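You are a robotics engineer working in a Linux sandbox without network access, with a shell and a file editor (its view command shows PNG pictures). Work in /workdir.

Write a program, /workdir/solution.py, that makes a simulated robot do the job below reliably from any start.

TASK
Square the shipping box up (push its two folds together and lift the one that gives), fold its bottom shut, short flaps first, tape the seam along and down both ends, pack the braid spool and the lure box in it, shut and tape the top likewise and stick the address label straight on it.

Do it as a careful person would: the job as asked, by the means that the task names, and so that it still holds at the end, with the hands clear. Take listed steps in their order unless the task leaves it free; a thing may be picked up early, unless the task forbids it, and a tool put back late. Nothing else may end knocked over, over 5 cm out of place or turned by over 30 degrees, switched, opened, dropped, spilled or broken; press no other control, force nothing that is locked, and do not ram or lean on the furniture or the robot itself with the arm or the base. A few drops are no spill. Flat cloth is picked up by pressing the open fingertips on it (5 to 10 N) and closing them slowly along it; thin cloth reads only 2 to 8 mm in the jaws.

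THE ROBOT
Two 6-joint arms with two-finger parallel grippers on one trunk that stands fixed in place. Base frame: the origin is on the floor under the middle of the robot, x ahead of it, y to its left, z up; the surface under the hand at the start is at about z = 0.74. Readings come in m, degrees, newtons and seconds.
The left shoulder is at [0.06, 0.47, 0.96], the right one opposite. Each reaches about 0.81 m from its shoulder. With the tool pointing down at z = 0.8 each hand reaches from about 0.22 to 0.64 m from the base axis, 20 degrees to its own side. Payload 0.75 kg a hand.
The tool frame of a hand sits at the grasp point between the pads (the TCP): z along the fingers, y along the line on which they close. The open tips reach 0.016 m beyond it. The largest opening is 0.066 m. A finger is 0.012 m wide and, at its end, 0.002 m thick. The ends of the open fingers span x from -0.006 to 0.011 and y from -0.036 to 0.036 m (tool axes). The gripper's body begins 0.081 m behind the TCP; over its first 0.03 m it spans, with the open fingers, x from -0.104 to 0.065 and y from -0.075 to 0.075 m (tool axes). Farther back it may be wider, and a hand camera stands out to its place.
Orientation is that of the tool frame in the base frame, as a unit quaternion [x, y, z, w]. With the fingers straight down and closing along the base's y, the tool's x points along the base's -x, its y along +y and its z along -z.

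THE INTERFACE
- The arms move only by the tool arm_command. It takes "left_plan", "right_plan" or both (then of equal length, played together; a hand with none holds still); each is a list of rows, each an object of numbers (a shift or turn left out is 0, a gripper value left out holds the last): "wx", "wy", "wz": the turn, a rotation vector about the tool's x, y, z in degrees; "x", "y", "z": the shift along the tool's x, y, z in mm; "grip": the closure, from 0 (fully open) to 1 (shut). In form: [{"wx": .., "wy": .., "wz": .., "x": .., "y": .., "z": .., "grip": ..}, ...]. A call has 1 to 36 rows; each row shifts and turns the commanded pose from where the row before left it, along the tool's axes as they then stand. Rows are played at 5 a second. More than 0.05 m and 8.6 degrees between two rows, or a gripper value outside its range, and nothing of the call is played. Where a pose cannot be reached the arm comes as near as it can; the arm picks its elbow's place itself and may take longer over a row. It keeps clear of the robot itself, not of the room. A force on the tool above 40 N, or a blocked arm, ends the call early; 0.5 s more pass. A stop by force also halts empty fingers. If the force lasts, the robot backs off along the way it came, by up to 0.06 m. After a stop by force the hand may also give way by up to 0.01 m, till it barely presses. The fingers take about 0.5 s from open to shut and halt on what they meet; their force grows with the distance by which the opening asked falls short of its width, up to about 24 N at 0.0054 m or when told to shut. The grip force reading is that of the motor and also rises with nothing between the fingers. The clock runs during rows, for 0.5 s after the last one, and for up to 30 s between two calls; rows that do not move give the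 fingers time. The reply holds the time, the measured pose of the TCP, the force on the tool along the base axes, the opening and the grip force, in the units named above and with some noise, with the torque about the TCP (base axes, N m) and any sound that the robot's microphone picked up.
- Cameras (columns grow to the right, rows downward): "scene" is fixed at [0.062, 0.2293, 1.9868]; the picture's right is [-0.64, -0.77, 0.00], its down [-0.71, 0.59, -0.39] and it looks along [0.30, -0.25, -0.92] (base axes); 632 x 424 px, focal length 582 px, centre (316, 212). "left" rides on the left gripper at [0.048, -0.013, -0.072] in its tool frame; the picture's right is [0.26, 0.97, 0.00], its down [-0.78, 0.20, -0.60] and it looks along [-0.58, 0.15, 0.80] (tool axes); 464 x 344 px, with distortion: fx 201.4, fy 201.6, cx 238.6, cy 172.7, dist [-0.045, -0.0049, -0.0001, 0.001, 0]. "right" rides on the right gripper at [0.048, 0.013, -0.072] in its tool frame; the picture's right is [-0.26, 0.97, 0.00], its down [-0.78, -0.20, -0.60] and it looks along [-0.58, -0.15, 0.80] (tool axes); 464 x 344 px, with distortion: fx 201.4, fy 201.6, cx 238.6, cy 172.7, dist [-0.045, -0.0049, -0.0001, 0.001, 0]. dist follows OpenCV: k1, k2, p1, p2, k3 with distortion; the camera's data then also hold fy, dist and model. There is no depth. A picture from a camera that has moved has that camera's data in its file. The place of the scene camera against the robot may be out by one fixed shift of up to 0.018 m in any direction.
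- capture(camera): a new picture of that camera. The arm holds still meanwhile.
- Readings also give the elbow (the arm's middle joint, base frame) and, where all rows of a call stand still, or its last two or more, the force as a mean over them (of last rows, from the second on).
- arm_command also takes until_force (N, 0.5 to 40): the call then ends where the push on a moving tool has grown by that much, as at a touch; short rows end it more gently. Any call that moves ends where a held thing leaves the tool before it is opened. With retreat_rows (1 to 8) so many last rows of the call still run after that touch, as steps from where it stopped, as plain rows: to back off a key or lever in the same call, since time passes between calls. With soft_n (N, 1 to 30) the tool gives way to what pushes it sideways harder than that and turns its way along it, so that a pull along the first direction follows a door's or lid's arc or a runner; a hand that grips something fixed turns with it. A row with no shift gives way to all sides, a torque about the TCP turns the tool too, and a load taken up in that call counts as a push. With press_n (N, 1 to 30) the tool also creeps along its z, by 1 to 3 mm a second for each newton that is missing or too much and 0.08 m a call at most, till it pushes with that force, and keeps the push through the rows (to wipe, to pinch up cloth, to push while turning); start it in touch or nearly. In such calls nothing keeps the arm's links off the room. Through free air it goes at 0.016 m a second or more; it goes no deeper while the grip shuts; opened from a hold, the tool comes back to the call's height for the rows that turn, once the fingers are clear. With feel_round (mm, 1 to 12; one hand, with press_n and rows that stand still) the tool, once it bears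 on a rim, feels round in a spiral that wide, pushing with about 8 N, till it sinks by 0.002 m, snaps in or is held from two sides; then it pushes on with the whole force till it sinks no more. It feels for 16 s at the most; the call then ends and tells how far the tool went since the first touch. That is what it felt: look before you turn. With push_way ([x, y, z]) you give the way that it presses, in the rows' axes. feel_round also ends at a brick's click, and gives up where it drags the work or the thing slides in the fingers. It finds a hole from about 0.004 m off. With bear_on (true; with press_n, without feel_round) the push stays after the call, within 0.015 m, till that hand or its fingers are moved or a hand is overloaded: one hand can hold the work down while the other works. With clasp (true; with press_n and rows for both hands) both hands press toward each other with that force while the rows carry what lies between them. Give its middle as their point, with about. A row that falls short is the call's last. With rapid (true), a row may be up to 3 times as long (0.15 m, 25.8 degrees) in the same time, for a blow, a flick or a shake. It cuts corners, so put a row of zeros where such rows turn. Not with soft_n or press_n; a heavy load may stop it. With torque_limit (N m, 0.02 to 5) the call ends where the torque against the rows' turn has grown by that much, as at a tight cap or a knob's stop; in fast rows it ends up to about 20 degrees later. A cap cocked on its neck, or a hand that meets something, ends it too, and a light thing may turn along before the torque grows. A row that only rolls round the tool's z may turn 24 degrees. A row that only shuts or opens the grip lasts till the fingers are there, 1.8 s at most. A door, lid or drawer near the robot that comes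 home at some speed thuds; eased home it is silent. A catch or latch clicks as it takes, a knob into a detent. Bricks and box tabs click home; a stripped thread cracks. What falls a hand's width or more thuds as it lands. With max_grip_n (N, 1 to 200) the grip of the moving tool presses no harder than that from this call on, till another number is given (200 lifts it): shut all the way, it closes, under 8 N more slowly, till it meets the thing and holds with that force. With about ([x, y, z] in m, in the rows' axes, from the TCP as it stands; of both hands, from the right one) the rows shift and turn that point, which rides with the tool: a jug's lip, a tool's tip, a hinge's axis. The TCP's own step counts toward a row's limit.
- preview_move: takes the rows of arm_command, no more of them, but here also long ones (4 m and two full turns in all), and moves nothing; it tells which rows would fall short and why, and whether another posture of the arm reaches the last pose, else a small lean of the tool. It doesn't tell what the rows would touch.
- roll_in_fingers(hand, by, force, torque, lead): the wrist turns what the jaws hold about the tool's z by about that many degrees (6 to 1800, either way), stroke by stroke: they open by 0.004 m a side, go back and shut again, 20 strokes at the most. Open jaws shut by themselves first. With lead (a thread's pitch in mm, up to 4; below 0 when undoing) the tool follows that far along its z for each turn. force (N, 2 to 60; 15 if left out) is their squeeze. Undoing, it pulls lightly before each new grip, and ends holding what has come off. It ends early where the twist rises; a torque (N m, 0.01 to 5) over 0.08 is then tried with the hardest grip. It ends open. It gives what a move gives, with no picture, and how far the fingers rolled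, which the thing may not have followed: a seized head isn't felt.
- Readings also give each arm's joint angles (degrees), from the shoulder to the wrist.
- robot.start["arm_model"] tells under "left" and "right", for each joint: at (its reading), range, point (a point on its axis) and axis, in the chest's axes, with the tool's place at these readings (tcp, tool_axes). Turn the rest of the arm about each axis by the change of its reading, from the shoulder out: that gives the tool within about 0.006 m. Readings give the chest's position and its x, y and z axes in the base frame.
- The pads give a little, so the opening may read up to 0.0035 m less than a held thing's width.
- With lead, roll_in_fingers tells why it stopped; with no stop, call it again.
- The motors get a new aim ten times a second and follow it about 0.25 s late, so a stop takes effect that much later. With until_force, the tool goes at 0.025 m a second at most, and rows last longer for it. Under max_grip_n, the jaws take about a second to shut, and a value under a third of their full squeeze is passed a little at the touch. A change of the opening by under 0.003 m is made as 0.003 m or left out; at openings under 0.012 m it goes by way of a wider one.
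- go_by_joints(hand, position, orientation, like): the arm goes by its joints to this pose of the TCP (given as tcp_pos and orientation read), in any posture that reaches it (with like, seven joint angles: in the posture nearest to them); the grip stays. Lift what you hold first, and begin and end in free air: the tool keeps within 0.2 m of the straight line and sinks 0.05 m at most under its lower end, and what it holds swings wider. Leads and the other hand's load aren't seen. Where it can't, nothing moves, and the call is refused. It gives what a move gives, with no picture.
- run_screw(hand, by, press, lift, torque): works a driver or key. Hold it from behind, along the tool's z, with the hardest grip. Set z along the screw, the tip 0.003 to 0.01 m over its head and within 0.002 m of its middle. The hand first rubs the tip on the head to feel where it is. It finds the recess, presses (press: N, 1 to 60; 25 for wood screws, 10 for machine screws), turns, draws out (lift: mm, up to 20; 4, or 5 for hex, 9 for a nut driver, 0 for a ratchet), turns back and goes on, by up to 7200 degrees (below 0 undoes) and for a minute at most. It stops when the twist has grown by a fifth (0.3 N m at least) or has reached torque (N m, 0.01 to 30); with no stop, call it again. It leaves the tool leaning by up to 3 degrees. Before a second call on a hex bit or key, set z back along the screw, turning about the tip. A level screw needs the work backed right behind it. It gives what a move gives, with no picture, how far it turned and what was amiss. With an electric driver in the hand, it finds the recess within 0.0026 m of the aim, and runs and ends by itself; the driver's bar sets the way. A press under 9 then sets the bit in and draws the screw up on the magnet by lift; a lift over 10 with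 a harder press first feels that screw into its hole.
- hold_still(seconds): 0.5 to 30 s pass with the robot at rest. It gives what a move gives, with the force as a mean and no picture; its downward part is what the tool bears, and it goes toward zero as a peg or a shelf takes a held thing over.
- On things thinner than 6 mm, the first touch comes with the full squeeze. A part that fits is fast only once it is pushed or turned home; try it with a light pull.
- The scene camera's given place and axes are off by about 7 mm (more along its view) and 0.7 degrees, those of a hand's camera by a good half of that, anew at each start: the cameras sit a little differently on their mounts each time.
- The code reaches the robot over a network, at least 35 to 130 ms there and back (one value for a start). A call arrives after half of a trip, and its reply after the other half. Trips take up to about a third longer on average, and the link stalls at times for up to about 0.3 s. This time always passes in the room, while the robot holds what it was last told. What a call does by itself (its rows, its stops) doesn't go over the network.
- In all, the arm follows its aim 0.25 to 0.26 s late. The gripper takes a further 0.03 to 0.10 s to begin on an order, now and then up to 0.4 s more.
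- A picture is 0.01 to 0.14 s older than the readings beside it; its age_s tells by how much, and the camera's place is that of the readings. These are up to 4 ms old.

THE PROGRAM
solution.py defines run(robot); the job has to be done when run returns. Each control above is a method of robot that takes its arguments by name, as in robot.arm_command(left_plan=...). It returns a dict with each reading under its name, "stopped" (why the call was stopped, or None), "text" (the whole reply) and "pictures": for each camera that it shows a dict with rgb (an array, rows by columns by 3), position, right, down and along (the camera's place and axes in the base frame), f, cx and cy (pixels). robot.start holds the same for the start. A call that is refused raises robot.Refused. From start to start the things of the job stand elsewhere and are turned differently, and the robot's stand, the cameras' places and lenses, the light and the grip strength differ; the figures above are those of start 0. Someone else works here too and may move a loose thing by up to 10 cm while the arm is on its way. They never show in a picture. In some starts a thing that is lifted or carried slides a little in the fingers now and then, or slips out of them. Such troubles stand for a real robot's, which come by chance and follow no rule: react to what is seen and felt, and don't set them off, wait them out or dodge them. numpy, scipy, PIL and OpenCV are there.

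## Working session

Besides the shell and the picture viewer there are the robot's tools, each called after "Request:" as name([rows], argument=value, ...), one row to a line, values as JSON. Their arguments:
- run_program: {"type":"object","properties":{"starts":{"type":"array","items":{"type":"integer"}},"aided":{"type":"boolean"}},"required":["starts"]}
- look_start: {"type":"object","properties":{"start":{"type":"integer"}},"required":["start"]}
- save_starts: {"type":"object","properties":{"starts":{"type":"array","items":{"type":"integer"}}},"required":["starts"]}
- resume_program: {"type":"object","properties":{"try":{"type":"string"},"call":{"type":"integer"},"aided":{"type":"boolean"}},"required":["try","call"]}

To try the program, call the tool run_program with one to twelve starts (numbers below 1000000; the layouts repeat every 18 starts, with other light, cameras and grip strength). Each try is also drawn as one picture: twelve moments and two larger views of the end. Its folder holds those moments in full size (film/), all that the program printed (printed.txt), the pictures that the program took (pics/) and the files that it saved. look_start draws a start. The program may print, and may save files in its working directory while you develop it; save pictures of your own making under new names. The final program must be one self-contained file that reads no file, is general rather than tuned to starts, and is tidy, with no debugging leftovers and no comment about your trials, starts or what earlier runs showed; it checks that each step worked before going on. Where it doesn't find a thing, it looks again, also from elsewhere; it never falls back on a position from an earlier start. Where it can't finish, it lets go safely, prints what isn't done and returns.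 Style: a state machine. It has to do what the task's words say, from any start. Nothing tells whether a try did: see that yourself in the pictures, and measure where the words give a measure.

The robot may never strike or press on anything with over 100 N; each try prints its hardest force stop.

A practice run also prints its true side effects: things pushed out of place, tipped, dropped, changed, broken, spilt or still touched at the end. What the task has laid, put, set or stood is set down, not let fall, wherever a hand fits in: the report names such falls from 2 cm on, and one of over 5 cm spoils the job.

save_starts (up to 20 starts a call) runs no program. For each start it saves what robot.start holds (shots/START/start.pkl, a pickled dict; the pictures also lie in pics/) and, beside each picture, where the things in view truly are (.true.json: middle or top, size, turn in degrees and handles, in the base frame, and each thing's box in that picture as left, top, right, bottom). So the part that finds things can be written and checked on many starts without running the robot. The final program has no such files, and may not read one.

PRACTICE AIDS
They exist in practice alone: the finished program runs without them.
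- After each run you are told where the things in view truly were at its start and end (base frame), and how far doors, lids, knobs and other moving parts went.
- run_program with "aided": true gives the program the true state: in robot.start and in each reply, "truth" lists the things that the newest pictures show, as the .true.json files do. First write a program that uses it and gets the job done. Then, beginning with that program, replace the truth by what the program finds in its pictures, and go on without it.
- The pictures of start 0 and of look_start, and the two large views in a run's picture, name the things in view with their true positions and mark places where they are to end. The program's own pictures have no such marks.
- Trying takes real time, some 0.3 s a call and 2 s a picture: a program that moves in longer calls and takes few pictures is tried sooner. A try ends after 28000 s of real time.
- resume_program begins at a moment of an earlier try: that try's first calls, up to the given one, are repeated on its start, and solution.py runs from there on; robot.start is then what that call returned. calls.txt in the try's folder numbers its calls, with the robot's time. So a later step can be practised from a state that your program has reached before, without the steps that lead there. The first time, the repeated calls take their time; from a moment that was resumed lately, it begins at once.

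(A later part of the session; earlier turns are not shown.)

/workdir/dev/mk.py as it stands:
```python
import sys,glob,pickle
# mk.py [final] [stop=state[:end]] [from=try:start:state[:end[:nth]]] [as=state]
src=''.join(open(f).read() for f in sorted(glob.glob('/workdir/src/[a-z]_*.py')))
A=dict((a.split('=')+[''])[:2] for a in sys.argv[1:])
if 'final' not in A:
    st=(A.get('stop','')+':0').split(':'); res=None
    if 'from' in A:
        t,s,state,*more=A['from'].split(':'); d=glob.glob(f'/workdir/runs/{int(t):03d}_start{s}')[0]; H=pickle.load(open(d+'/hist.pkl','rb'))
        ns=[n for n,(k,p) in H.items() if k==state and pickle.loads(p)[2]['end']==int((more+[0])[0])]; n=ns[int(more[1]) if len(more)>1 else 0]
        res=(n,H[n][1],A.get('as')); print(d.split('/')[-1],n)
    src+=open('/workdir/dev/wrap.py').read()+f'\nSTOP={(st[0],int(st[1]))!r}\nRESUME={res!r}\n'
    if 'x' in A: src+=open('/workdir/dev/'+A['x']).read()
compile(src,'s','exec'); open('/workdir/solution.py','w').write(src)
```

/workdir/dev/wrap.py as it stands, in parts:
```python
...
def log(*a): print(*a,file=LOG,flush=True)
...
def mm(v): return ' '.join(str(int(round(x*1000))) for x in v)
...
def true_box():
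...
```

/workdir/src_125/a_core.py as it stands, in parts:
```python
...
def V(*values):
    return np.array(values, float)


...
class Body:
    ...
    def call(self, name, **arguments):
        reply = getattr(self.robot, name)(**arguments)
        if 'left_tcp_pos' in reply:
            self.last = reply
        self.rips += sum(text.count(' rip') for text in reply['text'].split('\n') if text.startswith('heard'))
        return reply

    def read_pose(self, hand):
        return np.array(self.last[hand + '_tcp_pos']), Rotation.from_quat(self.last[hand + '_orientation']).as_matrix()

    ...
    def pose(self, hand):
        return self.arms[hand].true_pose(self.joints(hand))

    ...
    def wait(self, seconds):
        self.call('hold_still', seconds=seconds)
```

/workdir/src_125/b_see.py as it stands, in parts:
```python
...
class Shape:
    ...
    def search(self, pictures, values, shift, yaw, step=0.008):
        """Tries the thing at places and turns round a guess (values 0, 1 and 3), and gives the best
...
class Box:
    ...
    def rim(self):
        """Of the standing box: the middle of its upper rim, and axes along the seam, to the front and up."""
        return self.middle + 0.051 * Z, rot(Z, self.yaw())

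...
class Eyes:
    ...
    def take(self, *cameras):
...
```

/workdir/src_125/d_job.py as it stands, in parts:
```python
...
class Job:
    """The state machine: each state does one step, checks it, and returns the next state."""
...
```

Request:
run_program(starts=[216,222,200,201], aided=true)

```text
start 216: the program ran to its end; ended at 1067 s after 562 calls; force stops 0; side effects: none; picture: runs/128_start216/film.png
truly, at the start (base frame, m): braid spool middle [0.358, 0.067, 0.76], turned -87.0 degrees; shipping box inside top [0.355, -0.09, 0.828], turned -90.0 degrees; lure box middle [0.29, 0.14, 0.757], turned -87.0 degrees; address label middle [0.52, 0.14, 0.815], turned -90.0 degrees; shipping box back wall middle [0.4, -0.26, 0.752], turned to 178.0 degrees (shut 90.0, open 0.0); shipping box back bottom flap middle [0.306, -0.26, 0.752], turned to 0.0 degrees (shut 90.0, open 0.0); shipping box back top flap middle [0.494, -0.26, 0.752], turned to 0.0 degrees (shut 90.0, open 0.0); shipping box front bottom flap middle [0.306, -0.09, 0.742], turned to 0.0 degrees (shut 90.0, open 0.0); shipping box left wall middle [0.4, -0.055, 0.749], turned to 2.0 degrees (shut 90.0, open 0.0); shipping box left bottom flap middle [0.31, -0.055, 0.749], turned to 0.0 degrees (shut 90.0, open 0.0); shipping box front top flap middle [0.494, -0.09, 0.742], turned to 0.0 degrees (shut 90.0, open 0.0); shipping box left top flap middle [0.49, -0.055, 0.749], turned to 0.0 degrees (shut 90.0, open 0.0); label feeder middle [0.546, 0.14, 0.777], turned -90.0 degrees; red tape gun middle [0.414, -0.491, 0.769], turned 10.0 degrees; leaflet middle [0.734, -0.175, 0.873], turned -90.0 degrees
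truly, at the end (base frame, m): shipping box middle [0.441, -0.032, 0.792], turned -33.0 degrees; address label middle [0.52, 0.14, 0.815], turned -90.0 degrees; shipping box right top flap middle [0.462, -0.15, 0.839], turned to 90.0 degrees (shut 90.0, open 0.0); shipping box right wall middle [0.499, -0.172, 0.792], turned to 88.2 degrees (shut 90.0, open 0.0); shipping box left top flap middle [0.331, -0.063, 0.839], turned to 90.0 degrees (shut 90.0, open 0.0); shipping box back top flap middle [0.375, -0.145, 0.843], turned to 90.2 degrees (shut 90.0, open 0.0); shipping box left wall middle [0.294, -0.041, 0.792], turned to 88.2 degrees (shut 90.0, open 0.0); shipping box front top flap middle [0.418, -0.069, 0.843], turned to 90.3 degrees (shut 90.0, open 0.0); shipping box back wall middle [0.352, -0.181, 0.792], turned to 91.8 degrees (shut 90.0, open 0.0); leaflet middle [0.734, -0.175, 0.873], turned -90.0 degrees; red tape gun middle [0.417, -0.492, 0.769], turned 9.0 degrees; label feeder middle [0.546, 0.14, 0.777], turned -90.0 degrees
truly, parts that move: shipping box back wall turns from 90 (shut) to 0 (open) degrees: 178 at the start, 45 to 178 on the way, 91.8 at the end; shipping box back bottom flap turns from 90 (shut) to 0 (open) degrees: 0 at the start, -12.1 to 90.3 on the way, 90 at the end; shipping box back top flap turns from 90 (shut) to 0 (open) degrees: 0 at the start, -1.6 to 90.3 on the way, 90.2 at the end; shipping box front bottom flap turns from 90 (shut) to 0 (open) degrees: 0 at the start, -11.2 to 90.3 on the way, 90 at the end; shipping box left wall turns from 90 (shut) to 0 (open) degrees: 2 at the start, 2 to 135 on the way, 88.2 at the end; shipping box left bottom flap turns from 90 (shut) to 0 (open) degrees: 0 at the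 start, 0 to 144.2 on the way, 89.7 at the end; shipping box front top flap turns from 90 (shut) to 0 (open) degrees: 0 at the start, -1.2 to 90.3 on the way, 90.3 at the end; shipping box left top flap turns from 90 (shut) to 0 (open) degrees: 0 at the start, -1.6 to 143.2 on the way, 90 at the end
Not done: stick the label on

start 222: the program ran to its end; ended at 1014 s after 506 calls; force stops 0; side effects: none; picture: runs/128_start222/film.png
truly, at the start (base frame, m): shipping box middle [0.329, -0.102, 0.742], turned -75.0 degrees; braid spool middle [0.303, 0.188, 0.76], turned 84.0 degrees; shipping box inside top [0.286, -0.114, 0.828], turned -75.0 degrees; lure box middle [0.405, 0.12, 0.757], turned -109.0 degrees; address label middle [0.552, 0.164, 0.815], turned -93.0 degrees; shipping box left wall middle [0.32, -0.069, 0.749], turned to 2.0 degrees (shut 90.0, open 0.0); shipping box left bottom flap middle [0.233, -0.092, 0.749], turned to 0.0 degrees (shut 90.0, open 0.0); shipping box front bottom flap middle [0.239, -0.127, 0.742], turned to 0.0 degrees (shut 90.0, open 0.0); shipping box left top flap middle [0.407, -0.045, 0.749], turned to 0.0 degrees (shut 90.0, open 0.0); shipping box front top flap middle [0.42, -0.078, 0.742], turned to 0.0 degrees (shut 90.0, open 0.0); shipping box back wall middle [0.374, -0.266, 0.752], turned to 178.0 degrees (shut 90.0, open 0.0); label feeder middle [0.578, 0.163, 0.777], turned -93.0 degrees; shipping box back bottom flap middle [0.283, -0.291, 0.752], turned to 0.0 degrees (shut 90.0, open 0.0); shipping box back top flap middle [0.464, -0.242, 0.752], turned to 0.0 degrees (shut 90.0, open 0.0); black crank grip middle [0.43, 0.485, 0.766], turned -90.0 degrees; leaflet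 middle [0.713, -0.15, 0.873], turned -94.0 degrees
truly, at the end (base frame, m): shipping box middle [0.44, -0.045, 0.792], turned -36.0 degrees; address label middle [0.552, 0.164, 0.815], turned -93.0 degrees; shipping box right top flap middle [0.454, -0.165, 0.839], turned to 90.0 degrees (shut 90.0, open 0.0); shipping box right wall middle [0.49, -0.189, 0.792], turned to 87.9 degrees (shut 90.0, open 0.0); shipping box left top flap middle [0.329, -0.07, 0.839], turned to 90.0 degrees (shut 90.0, open 0.0); shipping box back top flap middle [0.368, -0.154, 0.843], turned to 90.2 degrees (shut 90.0, open 0.0); shipping box left wall middle [0.293, -0.045, 0.792], turned to 87.9 degrees (shut 90.0, open 0.0); shipping box front top flap middle [0.415, -0.08, 0.843], turned to 90.3 degrees (shut 90.0, open 0.0); shipping box back wall middle [0.343, -0.189, 0.792], turned to 92.1 degrees (shut 90.0, open 0.0); leaflet middle [0.713, -0.15, 0.873], turned -94.0 degrees; red tape gun middle [0.434, -0.536, 0.769], turned -1.0 degrees; label feeder middle [0.578, 0.163, 0.777], turned -93.0 degrees
truly, parts that move: shipping box left wall turns from 90 (shut) to 0 (open) degrees: 2 at the start, 2 to 135 on the way, 87.9 at the end; shipping box left bottom flap turns from 90 (shut) to 0 (open) degrees: 0 at the start, 0 to 143.9 on the way, 89.7 at the end; shipping box front bottom flap turns from 90 (shut) to 0 (open) degrees: 0 at the start, -10.8 to 90.3 on the way, 90 at the end; shipping box left top flap turns from 90 (shut) to 0 (open) degrees: 0 at the start, -1.6 to 143.7 on the way, 90 at the end; shipping box front top flap turns from 90 (shut) to 0 (open) degrees: 0 at the start, -0.7 to 90.3 on the way, 90.3 at the end; shipping box back wall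 turns from 90 (shut) to 0 (open) degrees: 178 at the start, 45 to 178 on the way, 92.1 at the end; shipping box back bottom flap turns from 90 (shut) to 0 (open) degrees: 0 at the start, -12.6 to 90.3 on the way, 90 at the end; shipping box back top flap turns from 90 (shut) to 0 (open) degrees: 0 at the start, -2.1 to 90.3 on the way, 90.2 at the end
Not done: stick the label on

start 200: the program ran to its end; ended at 976 s after 505 calls; force stops 0; side effects: none; picture: runs/128_start200/film.png
truly, at the start (base frame, m): shipping box middle [0.4, -0.09, 0.742], turned -90.0 degrees; braid spool middle [0.418, 0.152, 0.76], turned -67.0 degrees; shipping box inside top [0.355, -0.09, 0.828], turned -90.0 degrees; lure box middle [0.254, 0.204, 0.757], turned 94.0 degrees; address label middle [0.52, 0.14, 0.815], turned -90.0 degrees; label feeder middle [0.546, 0.14, 0.777], turned -90.0 degrees; shipping box left bottom flap middle [0.31, -0.055, 0.749], turned to 0.0 degrees (shut 90.0, open 0.0); shipping box front bottom flap middle [0.306, -0.09, 0.742], turned to 0.0 degrees (shut 90.0, open 0.0); black crank grip middle [0.43, 0.485, 0.766], turned -90.0 degrees; shipping box left wall middle [0.4, -0.055, 0.749], turned to 2.0 degrees (shut 90.0, open 0.0); shipping box back bottom flap middle [0.306, -0.26, 0.752], turned to 0.0 degrees (shut 90.0, open 0.0); shipping box back wall middle [0.4, -0.26, 0.752], turned to 178.0 degrees (shut 90.0, open 0.0); gold cap nut middle [0.5, 0.5, 0.757], turned -90.0 degrees; shipping box left top flap middle [0.49, -0.055, 0.749], turned to 0.0 degrees (shut 90.0, open 0.0); shipping box front top flap middle [0.494, -0.09, 0.742], turned to 0.0 degrees (shut 90.0, open 0.0); shipping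 box back top flap middle [0.494, -0.26, 0.752], turned to 0.0 degrees (shut 90.0, open 0.0)
truly, at the end (base frame, m): shipping box middle [0.426, -0.035, 0.792], turned -35.0 degrees; address label middle [0.52, 0.14, 0.815], turned -90.0 degrees; shipping box right top flap middle [0.443, -0.154, 0.839], turned to 89.9 degrees (shut 90.0, open 0.0); shipping box right wall middle [0.479, -0.177, 0.792], turned to 88.1 degrees (shut 90.0, open 0.0); shipping box left top flap middle [0.315, -0.062, 0.839], turned to 89.9 degrees (shut 90.0, open 0.0); shipping box back top flap middle [0.357, -0.145, 0.843], turned to 90.2 degrees (shut 90.0, open 0.0); shipping box left wall middle [0.279, -0.039, 0.792], turned to 88.1 degrees (shut 90.0, open 0.0); shipping box front top flap middle [0.402, -0.07, 0.843], turned to 90.2 degrees (shut 90.0, open 0.0); shipping box back wall middle [0.332, -0.181, 0.792], turned to 91.9 degrees (shut 90.0, open 0.0); leaflet middle [0.734, -0.175, 0.873], turned -90.0 degrees; red tape gun middle [0.418, -0.494, 0.769], turned 9.0 degrees; label feeder middle [0.546, 0.14, 0.777], turned -90.0 degrees
truly, parts that move: shipping box left bottom flap turns from 90 (shut) to 0 (open) degrees: 0 at the start, 0 to 144 on the way, 89.7 at the end; shipping box front bottom flap turns from 90 (shut) to 0 (open) degrees: 0 at the start, -10.8 to 90.3 on the way, 90 at the end; shipping box left wall turns from 90 (shut) to 0 (open) degrees: 2 at the start, 2 to 135 on the way, 88.1 at the end; shipping box back bottom flap turns from 90 (shut) to 0 (open) degrees: 0 at the start, -13.3 to 90.3 on the way, 90 at the end; shipping box back wall turns from 90 (shut) to 0 (open) degrees: 178 at the start, 45 to 178 on the way, 91.9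 at the end; shipping box left top flap turns from 90 (shut) to 0 (open) degrees: 0 at the start, -1.5 to 143 on the way, 89.9 at the end; shipping box front top flap turns from 90 (shut) to 0 (open) degrees: 0 at the start, -1.1 to 90.3 on the way, 90.2 at the end; shipping box back top flap turns from 90 (shut) to 0 (open) degrees: 0 at the start, -1.7 to 90.3 on the way, 90.2 at the end
Not done: stick the label on

start 201: the program ran to its end; ended at 1038 s after 520 calls; force stops 0; side effects: none; picture: runs/128_start201/film.png
truly, at the start (base frame, m): shipping box middle [0.4, -0.14, 0.742], turned -90.0 degrees; braid spool middle [0.383, 0.111, 0.76], turned -95.0 degrees; shipping box inside top [0.355, -0.14, 0.828], turned -90.0 degrees; lure box middle [0.283, 0.071, 0.757], turned 96.0 degrees; address label middle [0.52, 0.09, 0.815], turned -90.0 degrees; label feeder middle [0.546, 0.09, 0.777], turned -90.0 degrees; shipping box left bottom flap middle [0.31, -0.105, 0.749], turned to 0.0 degrees (shut 90.0, open 0.0); shipping box left wall middle [0.4, -0.105, 0.749], turned to 2.0 degrees (shut 90.0, open 0.0); shipping box front bottom flap middle [0.306, -0.14, 0.742], turned to 0.0 degrees (shut 90.0, open 0.0); shipping box left top flap middle [0.49, -0.105, 0.749], turned to 0.0 degrees (shut 90.0, open 0.0); shipping box front top flap middle [0.494, -0.14, 0.742], turned to 0.0 degrees (shut 90.0, open 0.0); shipping box back bottom flap middle [0.306, -0.31, 0.752], turned to 0.0 degrees (shut 90.0, open 0.0); shipping box back wall middle [0.4, -0.31, 0.752], turned to 178.0 degrees (shut 90.0, open 0.0); black crank grip middle [0.43, 0.435, 0.766], turned -90.0 degrees; shipping box back top flap middle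 [0.494, -0.31, 0.752], turned to 0.0 degrees (shut 90.0, open 0.0)
truly, at the end (base frame, m): shipping box middle [0.429, -0.025, 0.792], turned -32.0 degrees; address label middle [0.52, 0.09, 0.815], turned -90.0 degrees; shipping box right top flap middle [0.45, -0.143, 0.839], turned to 90.0 degrees (shut 90.0, open 0.0); shipping box right wall middle [0.488, -0.165, 0.792], turned to 88.1 degrees (shut 90.0, open 0.0); shipping box left top flap middle [0.319, -0.057, 0.839], turned to 90.0 degrees (shut 90.0, open 0.0); shipping box left wall middle [0.282, -0.035, 0.792], turned to 88.1 degrees (shut 90.0, open 0.0); shipping box back top flap middle [0.364, -0.138, 0.843], turned to 90.0 degrees (shut 90.0, open 0.0); shipping box front top flap middle [0.406, -0.062, 0.843], turned to 90.3 degrees (shut 90.0, open 0.0); shipping box back wall middle [0.34, -0.175, 0.792], turned to 91.9 degrees (shut 90.0, open 0.0); leaflet middle [0.734, -0.225, 0.873], turned -90.0 degrees; label feeder middle [0.546, 0.09, 0.777], turned -90.0 degrees; red tape gun middle [0.418, -0.546, 0.769], turned 9.0 degrees
truly, parts that move: shipping box left bottom flap turns from 90 (shut) to 0 (open) degrees: 0 at the start, 0 to 144.1 on the way, 89.7 at the end; shipping box left wall turns from 90 (shut) to 0 (open) degrees: 2 at the start, 2 to 135 on the way, 88.1 at the end; shipping box front bottom flap turns from 90 (shut) to 0 (open) degrees: 0 at the start, -11.6 to 90.3 on the way, 90 at the end; shipping box left top flap turns from 90 (shut) to 0 (open) degrees: 0 at the start, -1.3 to 143 on the way, 90 at the end; shipping box front top flap turns from 90 (shut) to 0 (open) degrees: 0 at the start, -0.3 to 90.3 on the way, 90.3 at the end; shipping box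 back bottom flap turns from 90 (shut) to 0 (open) degrees: 0 at the start, -10 to 90.3 on the way, 90 at the end; shipping box back wall turns from 90 (shut) to 0 (open) degrees: 178 at the start, 45 to 178 on the way, 91.9 at the end; shipping box back top flap turns from 90 (shut) to 0 (open) degrees: 0 at the start, -1.7 to 90.3 on the way, 90 at the end
Not done: stick the label on
```

```bash
cd /workdir && dev/S 128; grep -n "TAPE\|== finish_tape\|== start_tape\|== return_gun" runs/128_start216/log.txt; sed -n '/== survey/,/== place_blank/p' runs/128_start216/log.txt | tail -5
```

```text
200: Su0 PlBl44 PuFo67 LiFo78 ChOp108 (LIMl-6) PiFl113 LiBl117 TaFrFl122 OpBo129 (LIMl-3) ChSq136 (LIMl-3) FoShFl140 (LIMr-3) FoLoFl150 ChFl186 FeGu187 StTa201 FiTa225 ReGu257 ChGu270 ChTa272 TuOv277 PlBo296 (T-60,0,Fa) PiIt301 PlIt314 PiIt328 PlIt339 ShEn353 FoShFl357 ShEn363 FoShFl367 FoLoFl377 ChFl413 FeGu414 StTa427 FiTa451 ReGu485 ChGu498 ChTa500 PiLa505 #505 | Not done: stick the label on
201: Su0 PlBl44 PuFo66 LiFo77 ChOp107 (LIMl-9) PiFl112 LiBl117 TaFrFl122 (LIMl-3) OpBo129 (LIMl-3) ChSq136 (LIMl-3) FoShFl140 FoLoFl150 ChFl186 FeGu187 StTa201 FiTa225 ReGu263 ChGu276 ChTa278 TuOv284 PlBo303 (T-60,0,Fa) PiIt308 PlIt321 PiIt335 PlIt349 ShEn363 FoShFl367 ShEn373 FoShFl377 FoLoFl387 ChFl423 FeGu424 StTa437 FiTa461 ReGu499 ChGu512 ChTa514 PiLa520 #520 | Not done: stick the label on
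216: Su0 PlBl44 PuFo68 ChOp79 PlBl84 PuFo108 LiFo119 ChOp149 (LIMl-9) PiFl154 LiBl158 TaFrFl163 OpBo170 (LIMl-3) ChSq177 (LIMl-3) FoShFl181 (LIMr-3) FoLoFl191 ChFl227 FeGu228 StTa242 FiTa266 ReGu304 ChGu317 ChTa319 TuOv324 PlBo343 (T-60,0,Fa) PiIt348 PiIt357 PlIt368 PiIt382 PlIt397 ShEn411 FoShFl415 ShEn421 FoShFl425 FoLoFl435 ChFl471 FeGu472 StTa486 FiTa510 ReGu542 ChGu555 ChTa557 PiLa562 #562 | Not done: stick the label on
222: Su0 PlBl44 PuFo69 LiFo79 ChOp109 (LIMl-10) PiFl114 LiBl119 TaFrFl123 OpBo130 (LIMl-3) ChSq137 (LIMl-3) FoShFl141 (LIMr-3) FoLoFl151 ChFl187 FeGu188 StTa202 FiTa227 ReGu257 ChGu270 ChTa272 TuOv278 PlBo297 (T-60,0,Fa) PiIt302 PlIt315 PiIt329 PlIt340 ShEn354 FoShFl358 ShEn364 FoShFl368 FoLoFl378 ChFl414 FeGu415 StTa429 FiTa453 ReGu485 ChGu498 ChTa500 PiLa506 #506 | Not done: stick the label on
326:== start_tape end 0 at call 242 cpu 28
366:== finish_tape end 0 at call 266 cpu 30
439:== return_gun end 0 at call 304 cpu 32
499:      TAPE missing -60 0 False
706:== start_tape end 1 at call 486 cpu 55
747:== finish_tape end 1 at call 510 cpu 56
810:== return_gun end 1 at call 542 cpu 58
#44 t112 |r 302 -524 1079 e 2 -4 -1 F 0 -2 -0 w66.0 g0
    scene [  3.9   6.1 -13.    0.2   0.2  -0.4]
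    left [-0.3 -0.4  0.3  0.1  0.5 -2.3 -1.6  0.2 -1.5 -1.6  3.  -6.5 -0.1 -0.3  0. ]
    right [-0.6 -0.   0.   0.8  3.  -5.6  1.5 -1.4  1.5 -1.5 -3.7  1.  -0.4  0.5  0.2]
== place_blank end 0 at call 44 cpu 5
```

```bash
cd /workdir && cat runs/127_start216/pics/007_left.json; echo; cat runs/127_start216/pics/000_left.json; echo; ls runs/127_start216/pics | grep png | sort -n | head -24 | tr '\n' ' '; ls runs/127_start216/pics | grep png | sort -n | awk -F_ '$1>590 && $1<700' | tr '\n' ' '; F=1 C=170 dev/R 128 216 506 530
```

```text
{"position": [0.2684, 0.145, 1.1334], "right": [-0.2524, 0.9674, 0.0209], "down": [0.7844, 0.1919, 0.5899], "along": [0.5667, 0.1653, -0.8073], "f": 201.4, "cx": 238.6, "cy": 172.7, "fy": 201.6, "dist": [-0.045, -0.0049, -0.0001, 0.001, 0], "model": "radial", "age_s": 0.036}
000_left.png 000_right.png 000_scene.png 004_scene.png 006_left.png 010_left.png 012_left.png 015_left.png 018_left.png 020_left.png 023_left.png 026_left.png 031_right.png 033_right.png 036_right.png 040_right.png 043_right.png 046_right.png 050_right.png 052_right.png 055_scene.png 060_left.png 061_scene.png 064_right.png 604_scene.png 606_right.png 607_scene.png 609_right.png 615_right.png 621_right.png 622_left.png 624_right.png 625_left.png 632_right.png 633_left.png 635_right.png 636_left.png 641_right.png 642_left.png 646_scene.png 649_right.png 652_right.png 659_right.png 661_right.png 663_right.png 665_right.png 667_right.png 669_right.png 671_right.png 673_right.png 683_right.png 692_right.png 695_scene.png 696_left.png 697_right.png #506 |r 513 -171 1059 e 2 -2 -4 F 11 3 -4 w21.8 Q 110 1 18 tilt 2 off 0
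#507 |r 511 -170 1056 e 3 -4 -2 F 8 3 2 w21.8 Q 107 1 15 tilt 2 off 0 <rip>
#508 |r 489 -154 1056 e 4 -4 0 F 9 4 3 w21.8 Q 84 2 15 tilt 3 off -0 <rip>
      roller 86 0 10 held 14 -1 1 43 aside 2
== finish_tape end 1
#511 |l 385 -98 892 e -3 0 -4 F 6 -8 -3
#512 |l 399 -31 889 e 0 0 3 F -7 6 2
#513 |l 400 -33 863 e 1 -1 15 F -1 4 12
      seen 390 -107 793 y-33 c93 [90 90 90 90 90 90 90 90]
#515 |r 434 -119 1057 e 3 -3 -2 F 6 5 2 w21.8 Q 48 1 15 tilt 12 off 0 <rip, rip>
#516 |r 377 -82 1055 e 4 -3 0 F 6 5 2 w21.8 Q 6 3 15 tilt 20 off 0 <rip>
      roller 9 11 14 held 14 -1 1 43 aside 2
#518 |r 328 -50 1051 e 6 -3 0 F -1 -6 0 w21.8 Q -32 3 15 tilt 26 off 0 <rip>
#519 |r 276 -16 1045 e 6 -2 0 F 0 -7 -1 w21.8 Q -76 5 15 tilt 31 off 1 <rip>
      roller -70 13 11 held 14 -1 1 43 aside 0
#521 |r 216 22 1027 e 6 0 1 F 1 -7 1 w21.8 Q -112 5 15 tilt 43 off 1 <rip, rip>
#522 |r 180 48 1002 e 2 2 2 F 1 -7 -3 w21.8 Q -128 6 11 tilt 53 off 1
#523 |r 154 60 970 e 3 0 -1 F 2 -10 -3 w21.8 Q -141 -1 -4 tilt 59 off -0
#524 |r 148 68 942 e 8 -1 2 F 1 -9 -3 w21.8 Q -138 -2 -16 tilt 65 off -1 || 397 -108 792 y-33 c92 [90 90 90 90 ? ? ? ?]
#525 |l 400 -33 863 e 1 -2 15 F 0 2 15
#526 |r 145 69 939 e 6 0 5 F -1 -7 -3 w21.8 Q -138 -4 -15 tilt 67 off -2
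      roller -126 5 -9 held 14 -1 1 43 aside 2
#528 |r 145 69 939 e 5 0 5 F -4 0 -3 w21.8 Q -138 -5 -13 tilt 67 off -2
      roller -131 6 -11 held 14 -1 1 43 aside 2
#530 |r 146 69 938 e 4 0 4 F -5 6 -3 w22.1 Q -138 -8 -15 tilt 67 off -3 <rip>cat: runs/127_start216/pics/007_left.json: No such file or directory
```

```bash
cd /workdir && grep -n "def straddle" -A14 src/c_poses.py; grep -n "def side_hold" -A10 src/c_poses.py;  grep -n "def gun_axes" -B12 -A8 src/c_poses.py
```

```text
145:def straddle(rim, across, z):
146-    """The open left hand with a fingertip on each long flap."""
147-    m, S = rim
148-    return wrist_toward(m + S @ V(0.01, across, z), rot(Z, -28) @ -S[:, 0], 45)
149-
150-
151-def side_hold(rim, z):
152-    """The left hand on the front flap, clear of the seam."""
153-    m, S = rim
154-    return wrist_toward(m + S @ V(-0.03, 0.058, z), rot(Z, 18) @ S[:, 1], 42)
155-
156-
157-def clasp(hand, key, gap=0.0):
158-    """Open fingertips on a long wall. The key gives the point between the hands, the box's yaw, its turn
159-    about the line between the hands, and each hand's slant. Only tips that stand nearly square grip the card."""
151:def side_hold(rim, z):
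152-    """The left hand on the front flap, clear of the seam."""
153-    m, S = rim
154-    return wrist_toward(m + S @ V(-0.03, 0.058, z), rot(Z, 18) @ S[:, 1], 42)
155-
156-
157-def clasp(hand, key, gap=0.0):
158-    """Open fingertips on a long wall. The key gives the point between the hands, the box's yaw, its turn
159-    about the line between the hands, and each hand's slant. Only tips that stand nearly square grip the card."""
160-    across = rot(Z, key[3]) @ Y
161-    out, roll, slant = (across, -12, key[5]) if hand == 'left' else (-across, 30, key[6])
200-
201-def roomiest(place, offset, symmetry, solids, enough):
202-    """The angles of the grip on an item that has the most room, to the blocks and to the arm's limits."""
203-    def room(angles):
204-        pose = item_grip(place, offset, *angles)
205-        free = 1000 * min(clearance(hand_points(pose) + up * Z, solids) for up in (0, 0.025, 0.05))
206-        limits = min(margin('left', pose), margin('left', shifted(pose, 0.15 * Z)))
207-        awry = angles[1] ** 2 + angles[2] ** 2
208-        return min(free, 2 * limits, enough) + 0.1 * min(free, 25) + 0.05 * limits - 0.025 * awry
209-    return max(itertools.product(range(0, 360, symmetry), (0, 7, 14), range(-21, 22, 7)), key=room)
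210-
211-
212:def gun_axes(S, tilt):
213-    """The gun's axes over the seam, nose down, tilted so far toward the seam's near end."""
214-    return rot(S[:, 1], -tilt) @ np.column_stack([-Z, S[:, 0], -S[:, 1]])
215-
216-
217-def gun_tool(G, pitch):
218-    return frame_y(G @ V(cosd(pitch), 0, -sind(pitch)), -G[:, 1])
219-
220-
```

```bash
cd /workdir && cat dev/mont.py | head -20; d=runs/127_start216/pics; ls runs/128_start216/pics | grep png | sort -n | tail -22 | tr '\n' ' '; python3 dev/mont.py /tmp/a.png 3 1 $d/641_right.png $d/642_left.png $d/646_scene.png $d/649_right.png $d/652_right.png $d/659_right.png
```

```text
import sys
from PIL import Image, ImageDraw
# usage: mont.py out cols scale files...   (file may end in @rot180 or @l,t,r,b)
out,cols,sc=sys.argv[1],int(sys.argv[2]),float(sys.argv[3])
ims=[]
for f in sys.argv[4:]:
    p=f.split('@'); im=Image.open(p[0]).convert('RGB')
    for o in p[1:]:
        im=im.rotate(180) if o=='r' else im.crop(tuple(map(int,o.split(','))))
    im=im.resize((int(im.width*sc),int(im.height*sc)),Image.LANCZOS)
    ImageDraw.Draw(im).text((2,2),p[0].split('/')[-1],fill=(255,255,0))
    ims.append(im)
w=max(i.width for i in ims);h=max(i.height for i in ims)
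W=Image.new('RGB',(w*cols,h*((len(ims)+cols-1)//cols)))
for k,i in enumerate(ims): W.paste(i,((k%cols)*w,(k//cols)*h))
W.save(out)
532_left.png 539_right.png 540_left.png 542_right.png 543_left.png 549_right.png 550_left.png 554_scene.png 557_right.png 560_right.png 567_right.png 569_right.png 571_right.png 573_right.png 575_right.png 577_right.png 579_right.png 590_right.png 598_right.png 601_scene.png 602_left.png 603_right.png 
```

View /tmp/a.png

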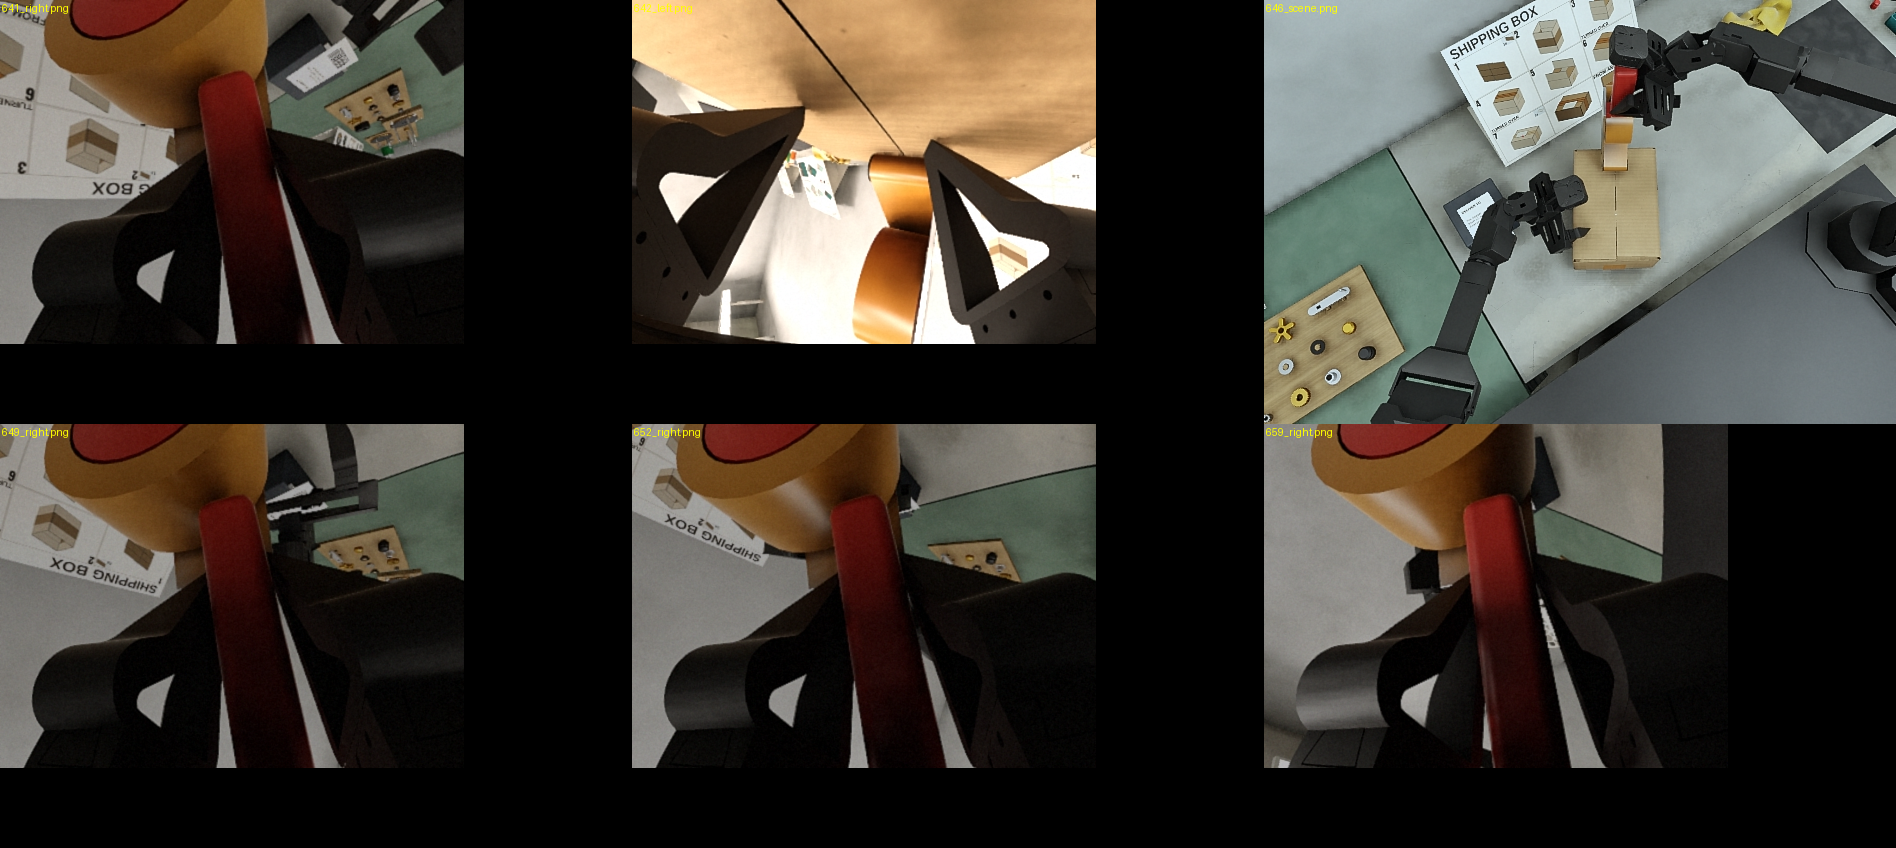

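```bash
cd /workdir && ls; python3 - <<'EOF'
import glob,os
for s in (216,222):
    d=f'runs/127_start{s}'
    fs=sorted(glob.glob(d+'/pics/*.png'),key=lambda f:int(os.path.basename(f).split('_')[0]))[3:]
    caps=[l.split()[0] for l in open(d+'/calls.txt') if 'capture' in l]
    print(len(fs),len(caps))
    print(' '.join(f"{c}:{os.path.basename(f)[:-4]}" for c,f in zip(caps,fs) if (250<int(c)<330 if s==216 else int(c)>295)))
EOF
```

```text
dev
pics
runs
shots
solution.py
solution_final_126.py
src
src_111
src_115
src_120
src_125
src_hook
src_pre_wrap
start0
365 365
255:288_right 256:289_left 258:291_right 259:292_left 264:297_right 265:298_left 269:303_scene 272:306_right 275:309_right 282:316_right 284:318_right 286:320_right 288:322_right 290:324_right 292:326_right 294:328_right 304:339_right 312:348_right 315:351_scene 316:352_left 317:353_right 325:361_scene 327:363_right 328:364_scene
118 118
301:340_scene 302:341_left 303:342_right 306:345_left 307:346_scene 310:349_left 317:356_scene 318:357_left 319:358_right 322:361_left 323:362_scene 326:365_left 330:369_left 333:372_scene 334:373_left 345:384_scene 346:385_left 347:386_right 355:394_scene 356:395_left 357:396_right 360:399_left 361:400_scene 366:405_left 372:411_scene 373:412_left 374:413_right 377:416_left 378:417_scene 382:421_left 386:425_left 389:428_scene 390:429_left 400:439_scene 401:440_left 402:441_right 410:449_scene 411:450_left 412:451_right 415:454_left 416:455_scene 419:458_left
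```

```bash
cd /workdir && cat > dev/seam.py <<'EOF'
#!/usr/bin/env python3
# seam.py try... : per taping, true across/up/off along the seam and rips
import sys,glob,re
for t in sys.argv[1:]:
  for d in sorted(glob.glob(f'/workdir/runs/{int(t):03d}_start*')):
    out=None
    try: L=open(d+'/log.txt').read().split('\n')
    except FileNotFoundError: continue
    for i,l in enumerate(L):
        if l.startswith('== finish_tape'): out=[]; miss=[]; end=l.split()[3]
        elif out is not None:
            m=re.search(r' e (\S+) (\S+) (\S+) F.* Q (\S+) (\S+) (\S+) tilt (\S+) off (\S+)',l)
            if m and len(out)<5: out.append(f"{m[5]:>3}/{m[3]:>2}{'r'*L[i+1].count(' rip'):2}")
            if 'TAPE missing' in l: miss.append(','.join(l.split()[2:4]))
            if l.startswith(('== turn_over','== pick_label','== hold_flaps')):
                print(t,d.split('start')[1].rjust(3),end,*out,'MISS '+' '.join(miss) if miss else ''); out=None
EOF
python3 dev/seam.py 122 125 128
```

```text
122  68 0   6/-2r    2/ 0r    4/ 0r    2/ 0r    2/ 1rr 
122  68 1   0/-1rr   1/ 1r   -1/ 0r    3/ 1r    3/ 1rr 
122  72 0  -1/-2r   -2/ 0r    3/ 0rr   0/ 0r    0/ 1r  
122  72 1  -1/-2r    2/ 0r    0/ 0r    2/ 1r   -2/ 1rr 
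122  73 0   1/ 0r   -1/ 0r    0/ 0r    1/ 0r    0/ 0rr 
122  73 1   2/-1rr   0/ 0r    2/ 0r    3/ 0r    3/ 0rr 
122  74 0   1/ 0r   -2/-1r   -2/ 0r   -3/ 0r   -5/ 0rr 
122  74 1   1/ 0rr  -3/ 0r    1/ 0r    0/ 0r    1/ 1rr 
122  75 0   0/-2r    0/ 0rr  -1/ 1r    0/ 1r    1/ 1r  
122  75 1   1/-2r    0/ 1rr  -2/ 0r   -2/ 0r   -2/ 0rr 
122  76 0  -2/-1r    1/ 0r    0/ 0r    2/ 1rr   2/ 1r  
122  76 1  -3/-1rr   0/ 0r   -1/ 0r    3/ 1r    2/ 1rr 
122  78 0  -3/-1r   -2/ 0rr   1/ 0r    1/ 0r    3/ 1rr 
122  78 1  -1/-1r    0/ 0r    0/ 0r    0/ 1r    1/ 0rr 
122  79 0   6/-2r    9/ 0rr   6/ 0r    7/ 1r    7/ 1r  
122  79 1   1/-2r    2/ 1r    1/-1r    1/ 1r    0/ 0rr 
122  81 0   3/ 0rr   5/ 0r    6/ 1r    6/ 1r    2/ 2r  
122  82 0   0/ 0rr  -2/ 0r   -1/ 0r   -1/ 1r    4/ 2r  
122  82 1  -4/ 0r   -2/ 0r   -2/ 0r    0/ 1r    1/ 1rr 
122  83 0  -3/-1r    1/-1r    0/ 0r    3/ 0r    4/ 0rr 
122  83 1  -2/-1rr  -3/ 0r   -1/-1r    0/ 0r    0/ 0rr 
122  84 0   5/-1rr   5/ 1r    3/ 0r    4/ 0r    2/ 2r  
122  84 1   3/-1rr   3/ 1r    1/ 0r    3/ 1r   -2/-5r  
125  85 0   4/ 2rr   3/ 0r    5/ 0r    2/ 0r    3/ 1r  
125  85 1   3/ 2rr   1/-1r    4/-1r    3/-1r    6/-1rr MISS -122,14 -122,30
125  85 1   2/-1r    1/ 0r    5/ 0r    3/ 0r    6/ 0rr 
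125  86 0  -2/-2r    4/ 0r    1/ 0r    6/ 1r    5/ 1rr 
125  86 1  -3/-2r   -1/ 0r    0/ 0r    2/ 1rr   6/ 2r  
125  87 0  -5/-1r   -8/ 0r   -4/ 0r   -3/ 0rr  -4/ 1r  
125  87 1  -2/ 0rr  -3/ 0r    0/ 0r   -1/ 0r   -3/ 0rr 
125  88 0  -3/ 0r   -3/ 0r    0/ 0r    1/ 0r   -2/-1rr 
125  88 1   0/-1rr   1/ 0r    0/-2rr   5/ 0r    3/-1r  
125  89 0  -4/ 0r   -3/ 0rr  -6/ 1r   -1/ 1r   -6/ 2r  
125  89 1  -4/ 0rr  -2/ 1r   -5/ 0r   -1/ 1r   -5/ 2rr 
125  90 0   4/-2rr   3/ 0r    3/ 0r    3/ 1r    3/ 2r  
125  90 1  -3/-3rr  -2/ 0r    0/ 0r    0/ 1r    0/ 2rr 
125  93 0   1/-3r    1/ 1r    3/ 0rr   5/ 1r    1/ 1r  
125  93 1  -2/-2r   -1/ 1    -1/ 0rr  -1/ 2r   -1/ 2r  
125  95 0  -1/-2rr   1/ 0rr   1/ 0r    2/ 1r    3/ 1r  
125  95 1   0/-1r   -1/ 0r   -1/ 0r   -2/ 0r   -2/ 2rr 
125  96 0   1/ 2r    0/ 0r    0/ 0r   -1/ 0rr   1/ 0rr 
125  96 1   0/-1r   -4/ 0r   -1/ 0r   -3/ 0r   -5/ 0r  
125  97 0   0/-2r    2/ 1rr   0/ 0r    2/ 1r    3/ 2r  
125  97 1  -3/-2    -1/ 0r   -2/ 0rr   1/ 1r    1/ 2r  
125  98 0  -2/-2r   -1/ 0r   -3/ 0r    0/ 0rr  -1/ 1r  
125  98 1   0/-2rr  -4/ 0r    0/-1rr   0/ 0r    0/ 0rr 
125  99 0   4/-2rr   5/ 1rr   7/ 1r    8/ 1r    8/ 2r  
125  99 1   1/-1r   -1/ 1r    2/ 0rr   0/ 1r    1/ 2r  
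128 200 0   0/-1r   -5/ 0r    0/ 0rr   0/ 0r    1/ 1r  
128 200 1   0/ 0r   -2/ 0r   -1/ 0r   -1/ 0r    2/ 1rr 
128 201 0   6/-2r    9/ 0rr   8/ 1r    5/ 0r    7/ 1r  
128 201 1  -2/-3r   -1/ 1r   -1/ 0r   -1/ 1r   -3/ 1r  
128 216 0   0/-3r    3/ 0r    3/ 1rr   3/ 0r    3/ 1r  
128 216 1   1/-2rr   3/ 0r    3/ 0r    5/ 0r    5/ 1rr 
128 222 0  -2/-1r   -4/-1r   -2/ 0r    1/ 0rr   0/ 0r  
128 222 1  -2/-1rr  -2/-1r    1/ 0r    1/ 0r    2/ 0rr 
```

```bash
cd /workdir && cat > dev/x_probe.py <<'EOF'

def probe(self):
    body=self.body
    self.eyes.take('scene','right','left')
    body.wait(0.5)
    log(body.last['right_joint angles'], body.pose('right'))
    b=true_box(); S=b.rim()[1]; R=body.pose('right')[1]
    log('tool y in S',S.T@R[:,1],'tool z in S',S.T@R[:,2])
    def rel(v):
        d=body.read_pose('right')[1].T@v*1000
        body.call('arm_command',right_plan=[dict(x=d[0]/2,y=d[1]/2,z=d[2]/2)]*2+[dict(x=0)])
    for v in (V(0,0,-0.004),V(0.012,0,0),V(0,0,-0.004),V(0.012,0,0),V(0,0,-0.004),V(0.012,0,0),V(0,-0.004,0),V(-0.012,0,0),V(0,-0.004,0),V(-0.012,0,0),V(0,-0.004,0),V(-0.012,0,0)):
        log('   rel',mm(v)); rel(S@v)
    self.eyes.take('scene','left')
Job.probe=probe
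EOF
python3 dev/mk.py from=128:216:finish_tape:0 as=probe x=x_probe.py
```

```text
128_start216 266
```

Request:
resume_program(try="127_start216", call=274, aided=true)

```text
start 216: the program ran to its end; ended at 561 s after 18 calls; force stops 0; side effects: order carton front bottom is still touched; order gun is still touched; picture: runs/129_start216/film.png
truly, at the start (base frame, m): braid spool middle [0.358, 0.067, 0.76], turned -87.0 degrees; shipping box inside top [0.355, -0.09, 0.828], turned -90.0 degrees; lure box middle [0.29, 0.14, 0.757], turned -87.0 degrees; address label middle [0.52, 0.14, 0.815], turned -90.0 degrees; shipping box back wall middle [0.4, -0.26, 0.752], turned to 178.0 degrees (shut 90.0, open 0.0); shipping box back bottom flap middle [0.306, -0.26, 0.752], turned to 0.0 degrees (shut 90.0, open 0.0); shipping box back top flap middle [0.494, -0.26, 0.752], turned to 0.0 degrees (shut 90.0, open 0.0); shipping box front bottom flap middle [0.306, -0.09, 0.742], turned to 0.0 degrees (shut 90.0, open 0.0); shipping box left wall middle [0.4, -0.055, 0.749], turned to 2.0 degrees (shut 90.0, open 0.0); shipping box left bottom flap middle [0.31, -0.055, 0.749], turned to 0.0 degrees (shut 90.0, open 0.0); shipping box front top flap middle [0.494, -0.09, 0.742], turned to 0.0 degrees (shut 90.0, open 0.0); shipping box left top flap middle [0.49, -0.055, 0.749], turned to 0.0 degrees (shut 90.0, open 0.0); label feeder middle [0.546, 0.14, 0.777], turned -90.0 degrees; red tape gun middle [0.414, -0.491, 0.769], turned 10.0 degrees; leaflet middle [0.734, -0.175, 0.873], turned -90.0 degrees
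truly, at the end (base frame, m): shipping box middle [0.446, -0.038, 0.876], turned 145.0 degrees; braid spool middle [0.358, 0.068, 0.76], turned -87.0 degrees; shipping box inside top [0.396, -0.109, 0.921], turned 145.0 degrees; lure box middle [0.29, 0.14, 0.757], turned -87.0 degrees; address label middle [0.52, 0.14, 0.815], turned -90.0 degrees; shipping box front bottom flap middle [0.421, -0.073, 0.927], turned to 90.3 degrees (shut 90.0, open 0.0); red tape gun middle [0.304, -0.053, 1.088], turned -37.0 degrees; shipping box right bottom flap middle [0.328, -0.062, 0.923], turned to 90.0 degrees (shut 90.0, open 0.0); shipping box back bottom flap middle [0.365, -0.14, 0.927], turned to 90.3 degrees (shut 90.0, open 0.0); shipping box left bottom flap middle [0.458, -0.151, 0.923], turned to 90.0 degrees (shut 90.0, open 0.0); shipping box right wall middle [0.294, -0.036, 0.876], turned to 87.7 degrees (shut 90.0, open 0.0); shipping box front top flap middle [0.446, -0.038, 0.783], turned to -0.6 degrees (shut 90.0, open 0.0); shipping box left wall middle [0.492, -0.177, 0.876], turned to 87.7 degrees (shut 90.0, open 0.0); shipping box right top flap middle [0.294, -0.036, 0.786], turned to 0.7 degrees (shut 90.0, open 0.0); label feeder middle [0.546, 0.14, 0.777], turned -90.0 degrees; leaflet middle [0.734, -0.175, 0.873], turned -90.0 degrees
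truly, parts that move: shipping box back wall turns from 90 (shut) to 0 (open) degrees: 178 at the start, 45 to 178 on the way, 92.3 at the end; shipping box back bottom flap turns from 90 (shut) to 0 (open) degrees: 0 at the start, -12.9 to 90.3 on the way, 90.3 at the end; shipping box back top flap turns from 90 (shut) to 0 (open) degrees: 0 at the start, -1.9 to 3.7 on the way, 3.7 at the end; shipping box front bottom flap turns from 90 (shut) to 0 (open) degrees: 0 at the start, -11 to 90.3 on the way, 90.3 at the end; shipping box left wall turns from 90 (shut) to 0 (open) degrees: 2 at the start, 2 to 135 on the way, 87.7 at the end; shipping box left bottom flap turns from 90 (shut) to 0 (open) degrees: 0 at the start, 0 to 144.4 on the way, 90 at the end; shipping box front top flap turns from 90 (shut) to 0 (open) degrees: 0 at the start, -0.6 to 6.1 on the way, -0.6 at the end; shipping box left top flap turns from 90 (shut) to 0 (open) degrees: 0 at the start, -1.7 to 0 on the way, -1.3 at the end
Not done: tape the bottom, pack the box, fold the top shut, tape the top, stick the label on
```

```bash
cd /workdir && cat runs/129_start216/log.txt | cut -c1-200; F=1; grep "^#27[5-9]\|^#28[0-2]" runs/128_start216/log.txt | cut -c1-200; d=runs/129_start216/pics; ls $d; python3 dev/mont.py /tmp/a.png 3 1 $(ls $d/*.png | grep -v /000)
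```

```text
== probe end 0 at call 266 cpu 1
#267 cap scene
#268 cap right
#269 cap left
#270 t547 || 393 -107 876 yaw -35 up -1.00 c88 [90 90 90 90 -0 ? ? 1]
[79.7, 9.0, 0.0, 78.7, -43.0, 63.4, 29.1] (array([ 0.27460713, -0.01266161,  1.12848938]), array([[-0.20409176, -0.69771457,  0.68668838],
       [-0.79286997,  0.52924308,  0.30209101],
       [-0.57419837, -0.48280031, -0.66121108]]))
tool y in S [-0.87526972  0.02840402 -0.48280031] tool z in S [ 0.38560823  0.64351084 -0.66121108]
   rel 0 0 -4
#271 t548 |r 275 -12 1129 e -205 141 -10 F 1 -0 1 w21.8 g32 GUN 9 4 -4 psi 40 de 1 Q -84 6 15 tilt 30 off 1
   rel 12 0 0
#272 t549 |r 280 -12 1128 e -200 140 -11 F -0 9 5 w21.8 g33 GUN 9 4 -4 psi 41 de 0 Q -80 8 14 tilt 29 off 0
    !! None ['heard: snap, rip']
   rel 0 0 -4
#273 t550 |r 280 -12 1128 e -201 140 -12 F 0 6 6 w21.8 g33 GUN 8 4 -3 psi 41 de 0 Q -80 7 14 tilt 29 off 0
   rel 12 0 0
#274 t552 |r 289 -19 1128 e -191 133 -12 F -0 7 7 w21.8 g33 GUN 9 4 -3 psi 41 de 1 Q -66 7 14 tilt 30 off 0
    !! None ['heard: rip']
   rel 0 0 -4
#275 t553 |r 288 -19 1128 e -192 133 -12 F 1 6 9 w21.8 g32 GUN 8 4 -3 psi 41 de 1 Q -67 8 14 tilt 30 off 1
   rel 12 0 0
#276 t554 |r 298 -27 1127 e -182 125 -12 F 0 7 8 w21.8 g33 GUN 8 4 -3 psi 42 de 1 Q -54 5 14 tilt 30 off -0
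    !! None ['heard: rip']
   rel 0 -4 0
#277 t555 |r 298 -30 1127 e -183 122 -12 F 1 8 8 w21.8 g33 GUN 8 4 -3 psi 42 de 1 Q -51 4 15 tilt 31 off 0
   rel -12 0 0
#278 t556 |r 295 -31 1126 e -185 121 -13 F 0 -6 1 w21.8 g33 GUN 8 4 -3 psi 42 de 1 Q -52 -1 15 tilt 31 off -0 || 393 -107 876 yaw -35 up -1.00 c88 [90 90 90 90 -1 ? ? 1]
   rel 0 -4 0
#279 t557 |r 294 -31 1126 e -186 121 -13 F 3 6 8 w21.8 g32 GUN 8 4 -4 psi 41 de 1 Q -52 -1 15 tilt 31 off -0
   rel -12 0 0
#280 t558 |r 283 -28 1126 e -197 124 -13 F 1 -6 1 w21.8 g33 GUN 8 4 -4 psi 42 de 1 Q -64 -6 15 tilt 31 off -0
    !! None ['heard: rip']
   rel 0 -4 0
#281 t560 |r 283 -28 1126 e -197 124 -13 F 2 4 6 w21.8 g32 GUN 8 4 -4 psi 41 de 1 Q -63 -5 15 tilt 31 off -0
   rel -12 0 0
#282 t561 |r 271 -25 1126 e -209 128 -13 F 1 -6 0 w21.8 g32 GUN 8 4 -4 psi 42 de 1 Q -74 -12 15 tilt 31 off -1
#283 cap scene
#284 cap left
#275 t548 |r 275 -5 1130 e 2 -2 0 F 0 -8 -2 w21.8 g32 GUN 12 4 -3 psi 42 de 1 Q -81 3 15 tilt 30 off -0
#276 cap right
#277 t550 |r 219 35 1112 e 3 -3 1 F 1 -8 -0 w21.8 g32 GUN 12 5 -3 psi 42 de 1 Q -113 3 14 tilt 42 off -0
#278 t552 |r 183 64 1081 e -3 -1 -4 F 0 -11 -6 w21.8 g33 GUN 12 5 -4 psi 42 de 1 Q -135 2 2 tilt 51 off -1
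#279 t554 |r 161 81 1052 e 0 -2 -3 F 3 -13 -5 w21.8 g33 GUN 12 5 -4 psi 42 de 0 Q -143 1 -8 tilt 59 off -1
#280 t556 |r 156 87 1023 e 6 -4 -1 F 2 -11 -4 w21.8 g32 GUN 13 5 -5 psi 42 de 0 Q -137 2 -18 tilt 66 off -1 || 393 -104 876 yaw -36 up -1.00 c88 [90 90 90 90 ? ? ? 1]
#281 t557 |l 404 -29 947 e 0 -4 16 F 1 1 16 w66.0 g1
#282 t558 |r 154 88 1020 e 5 -4 1 F 1 -12 -5 w21.8 g33 GUN 12 5 -5 psi 42 de -0 Q -137 -1 -17 tilt 67 off -2
316_scene.json
316_scene.png
317_right.json
317_right.png
318_left.json
318_left.png
332_scene.json
332_scene.png
333_left.json
333_left.png
```

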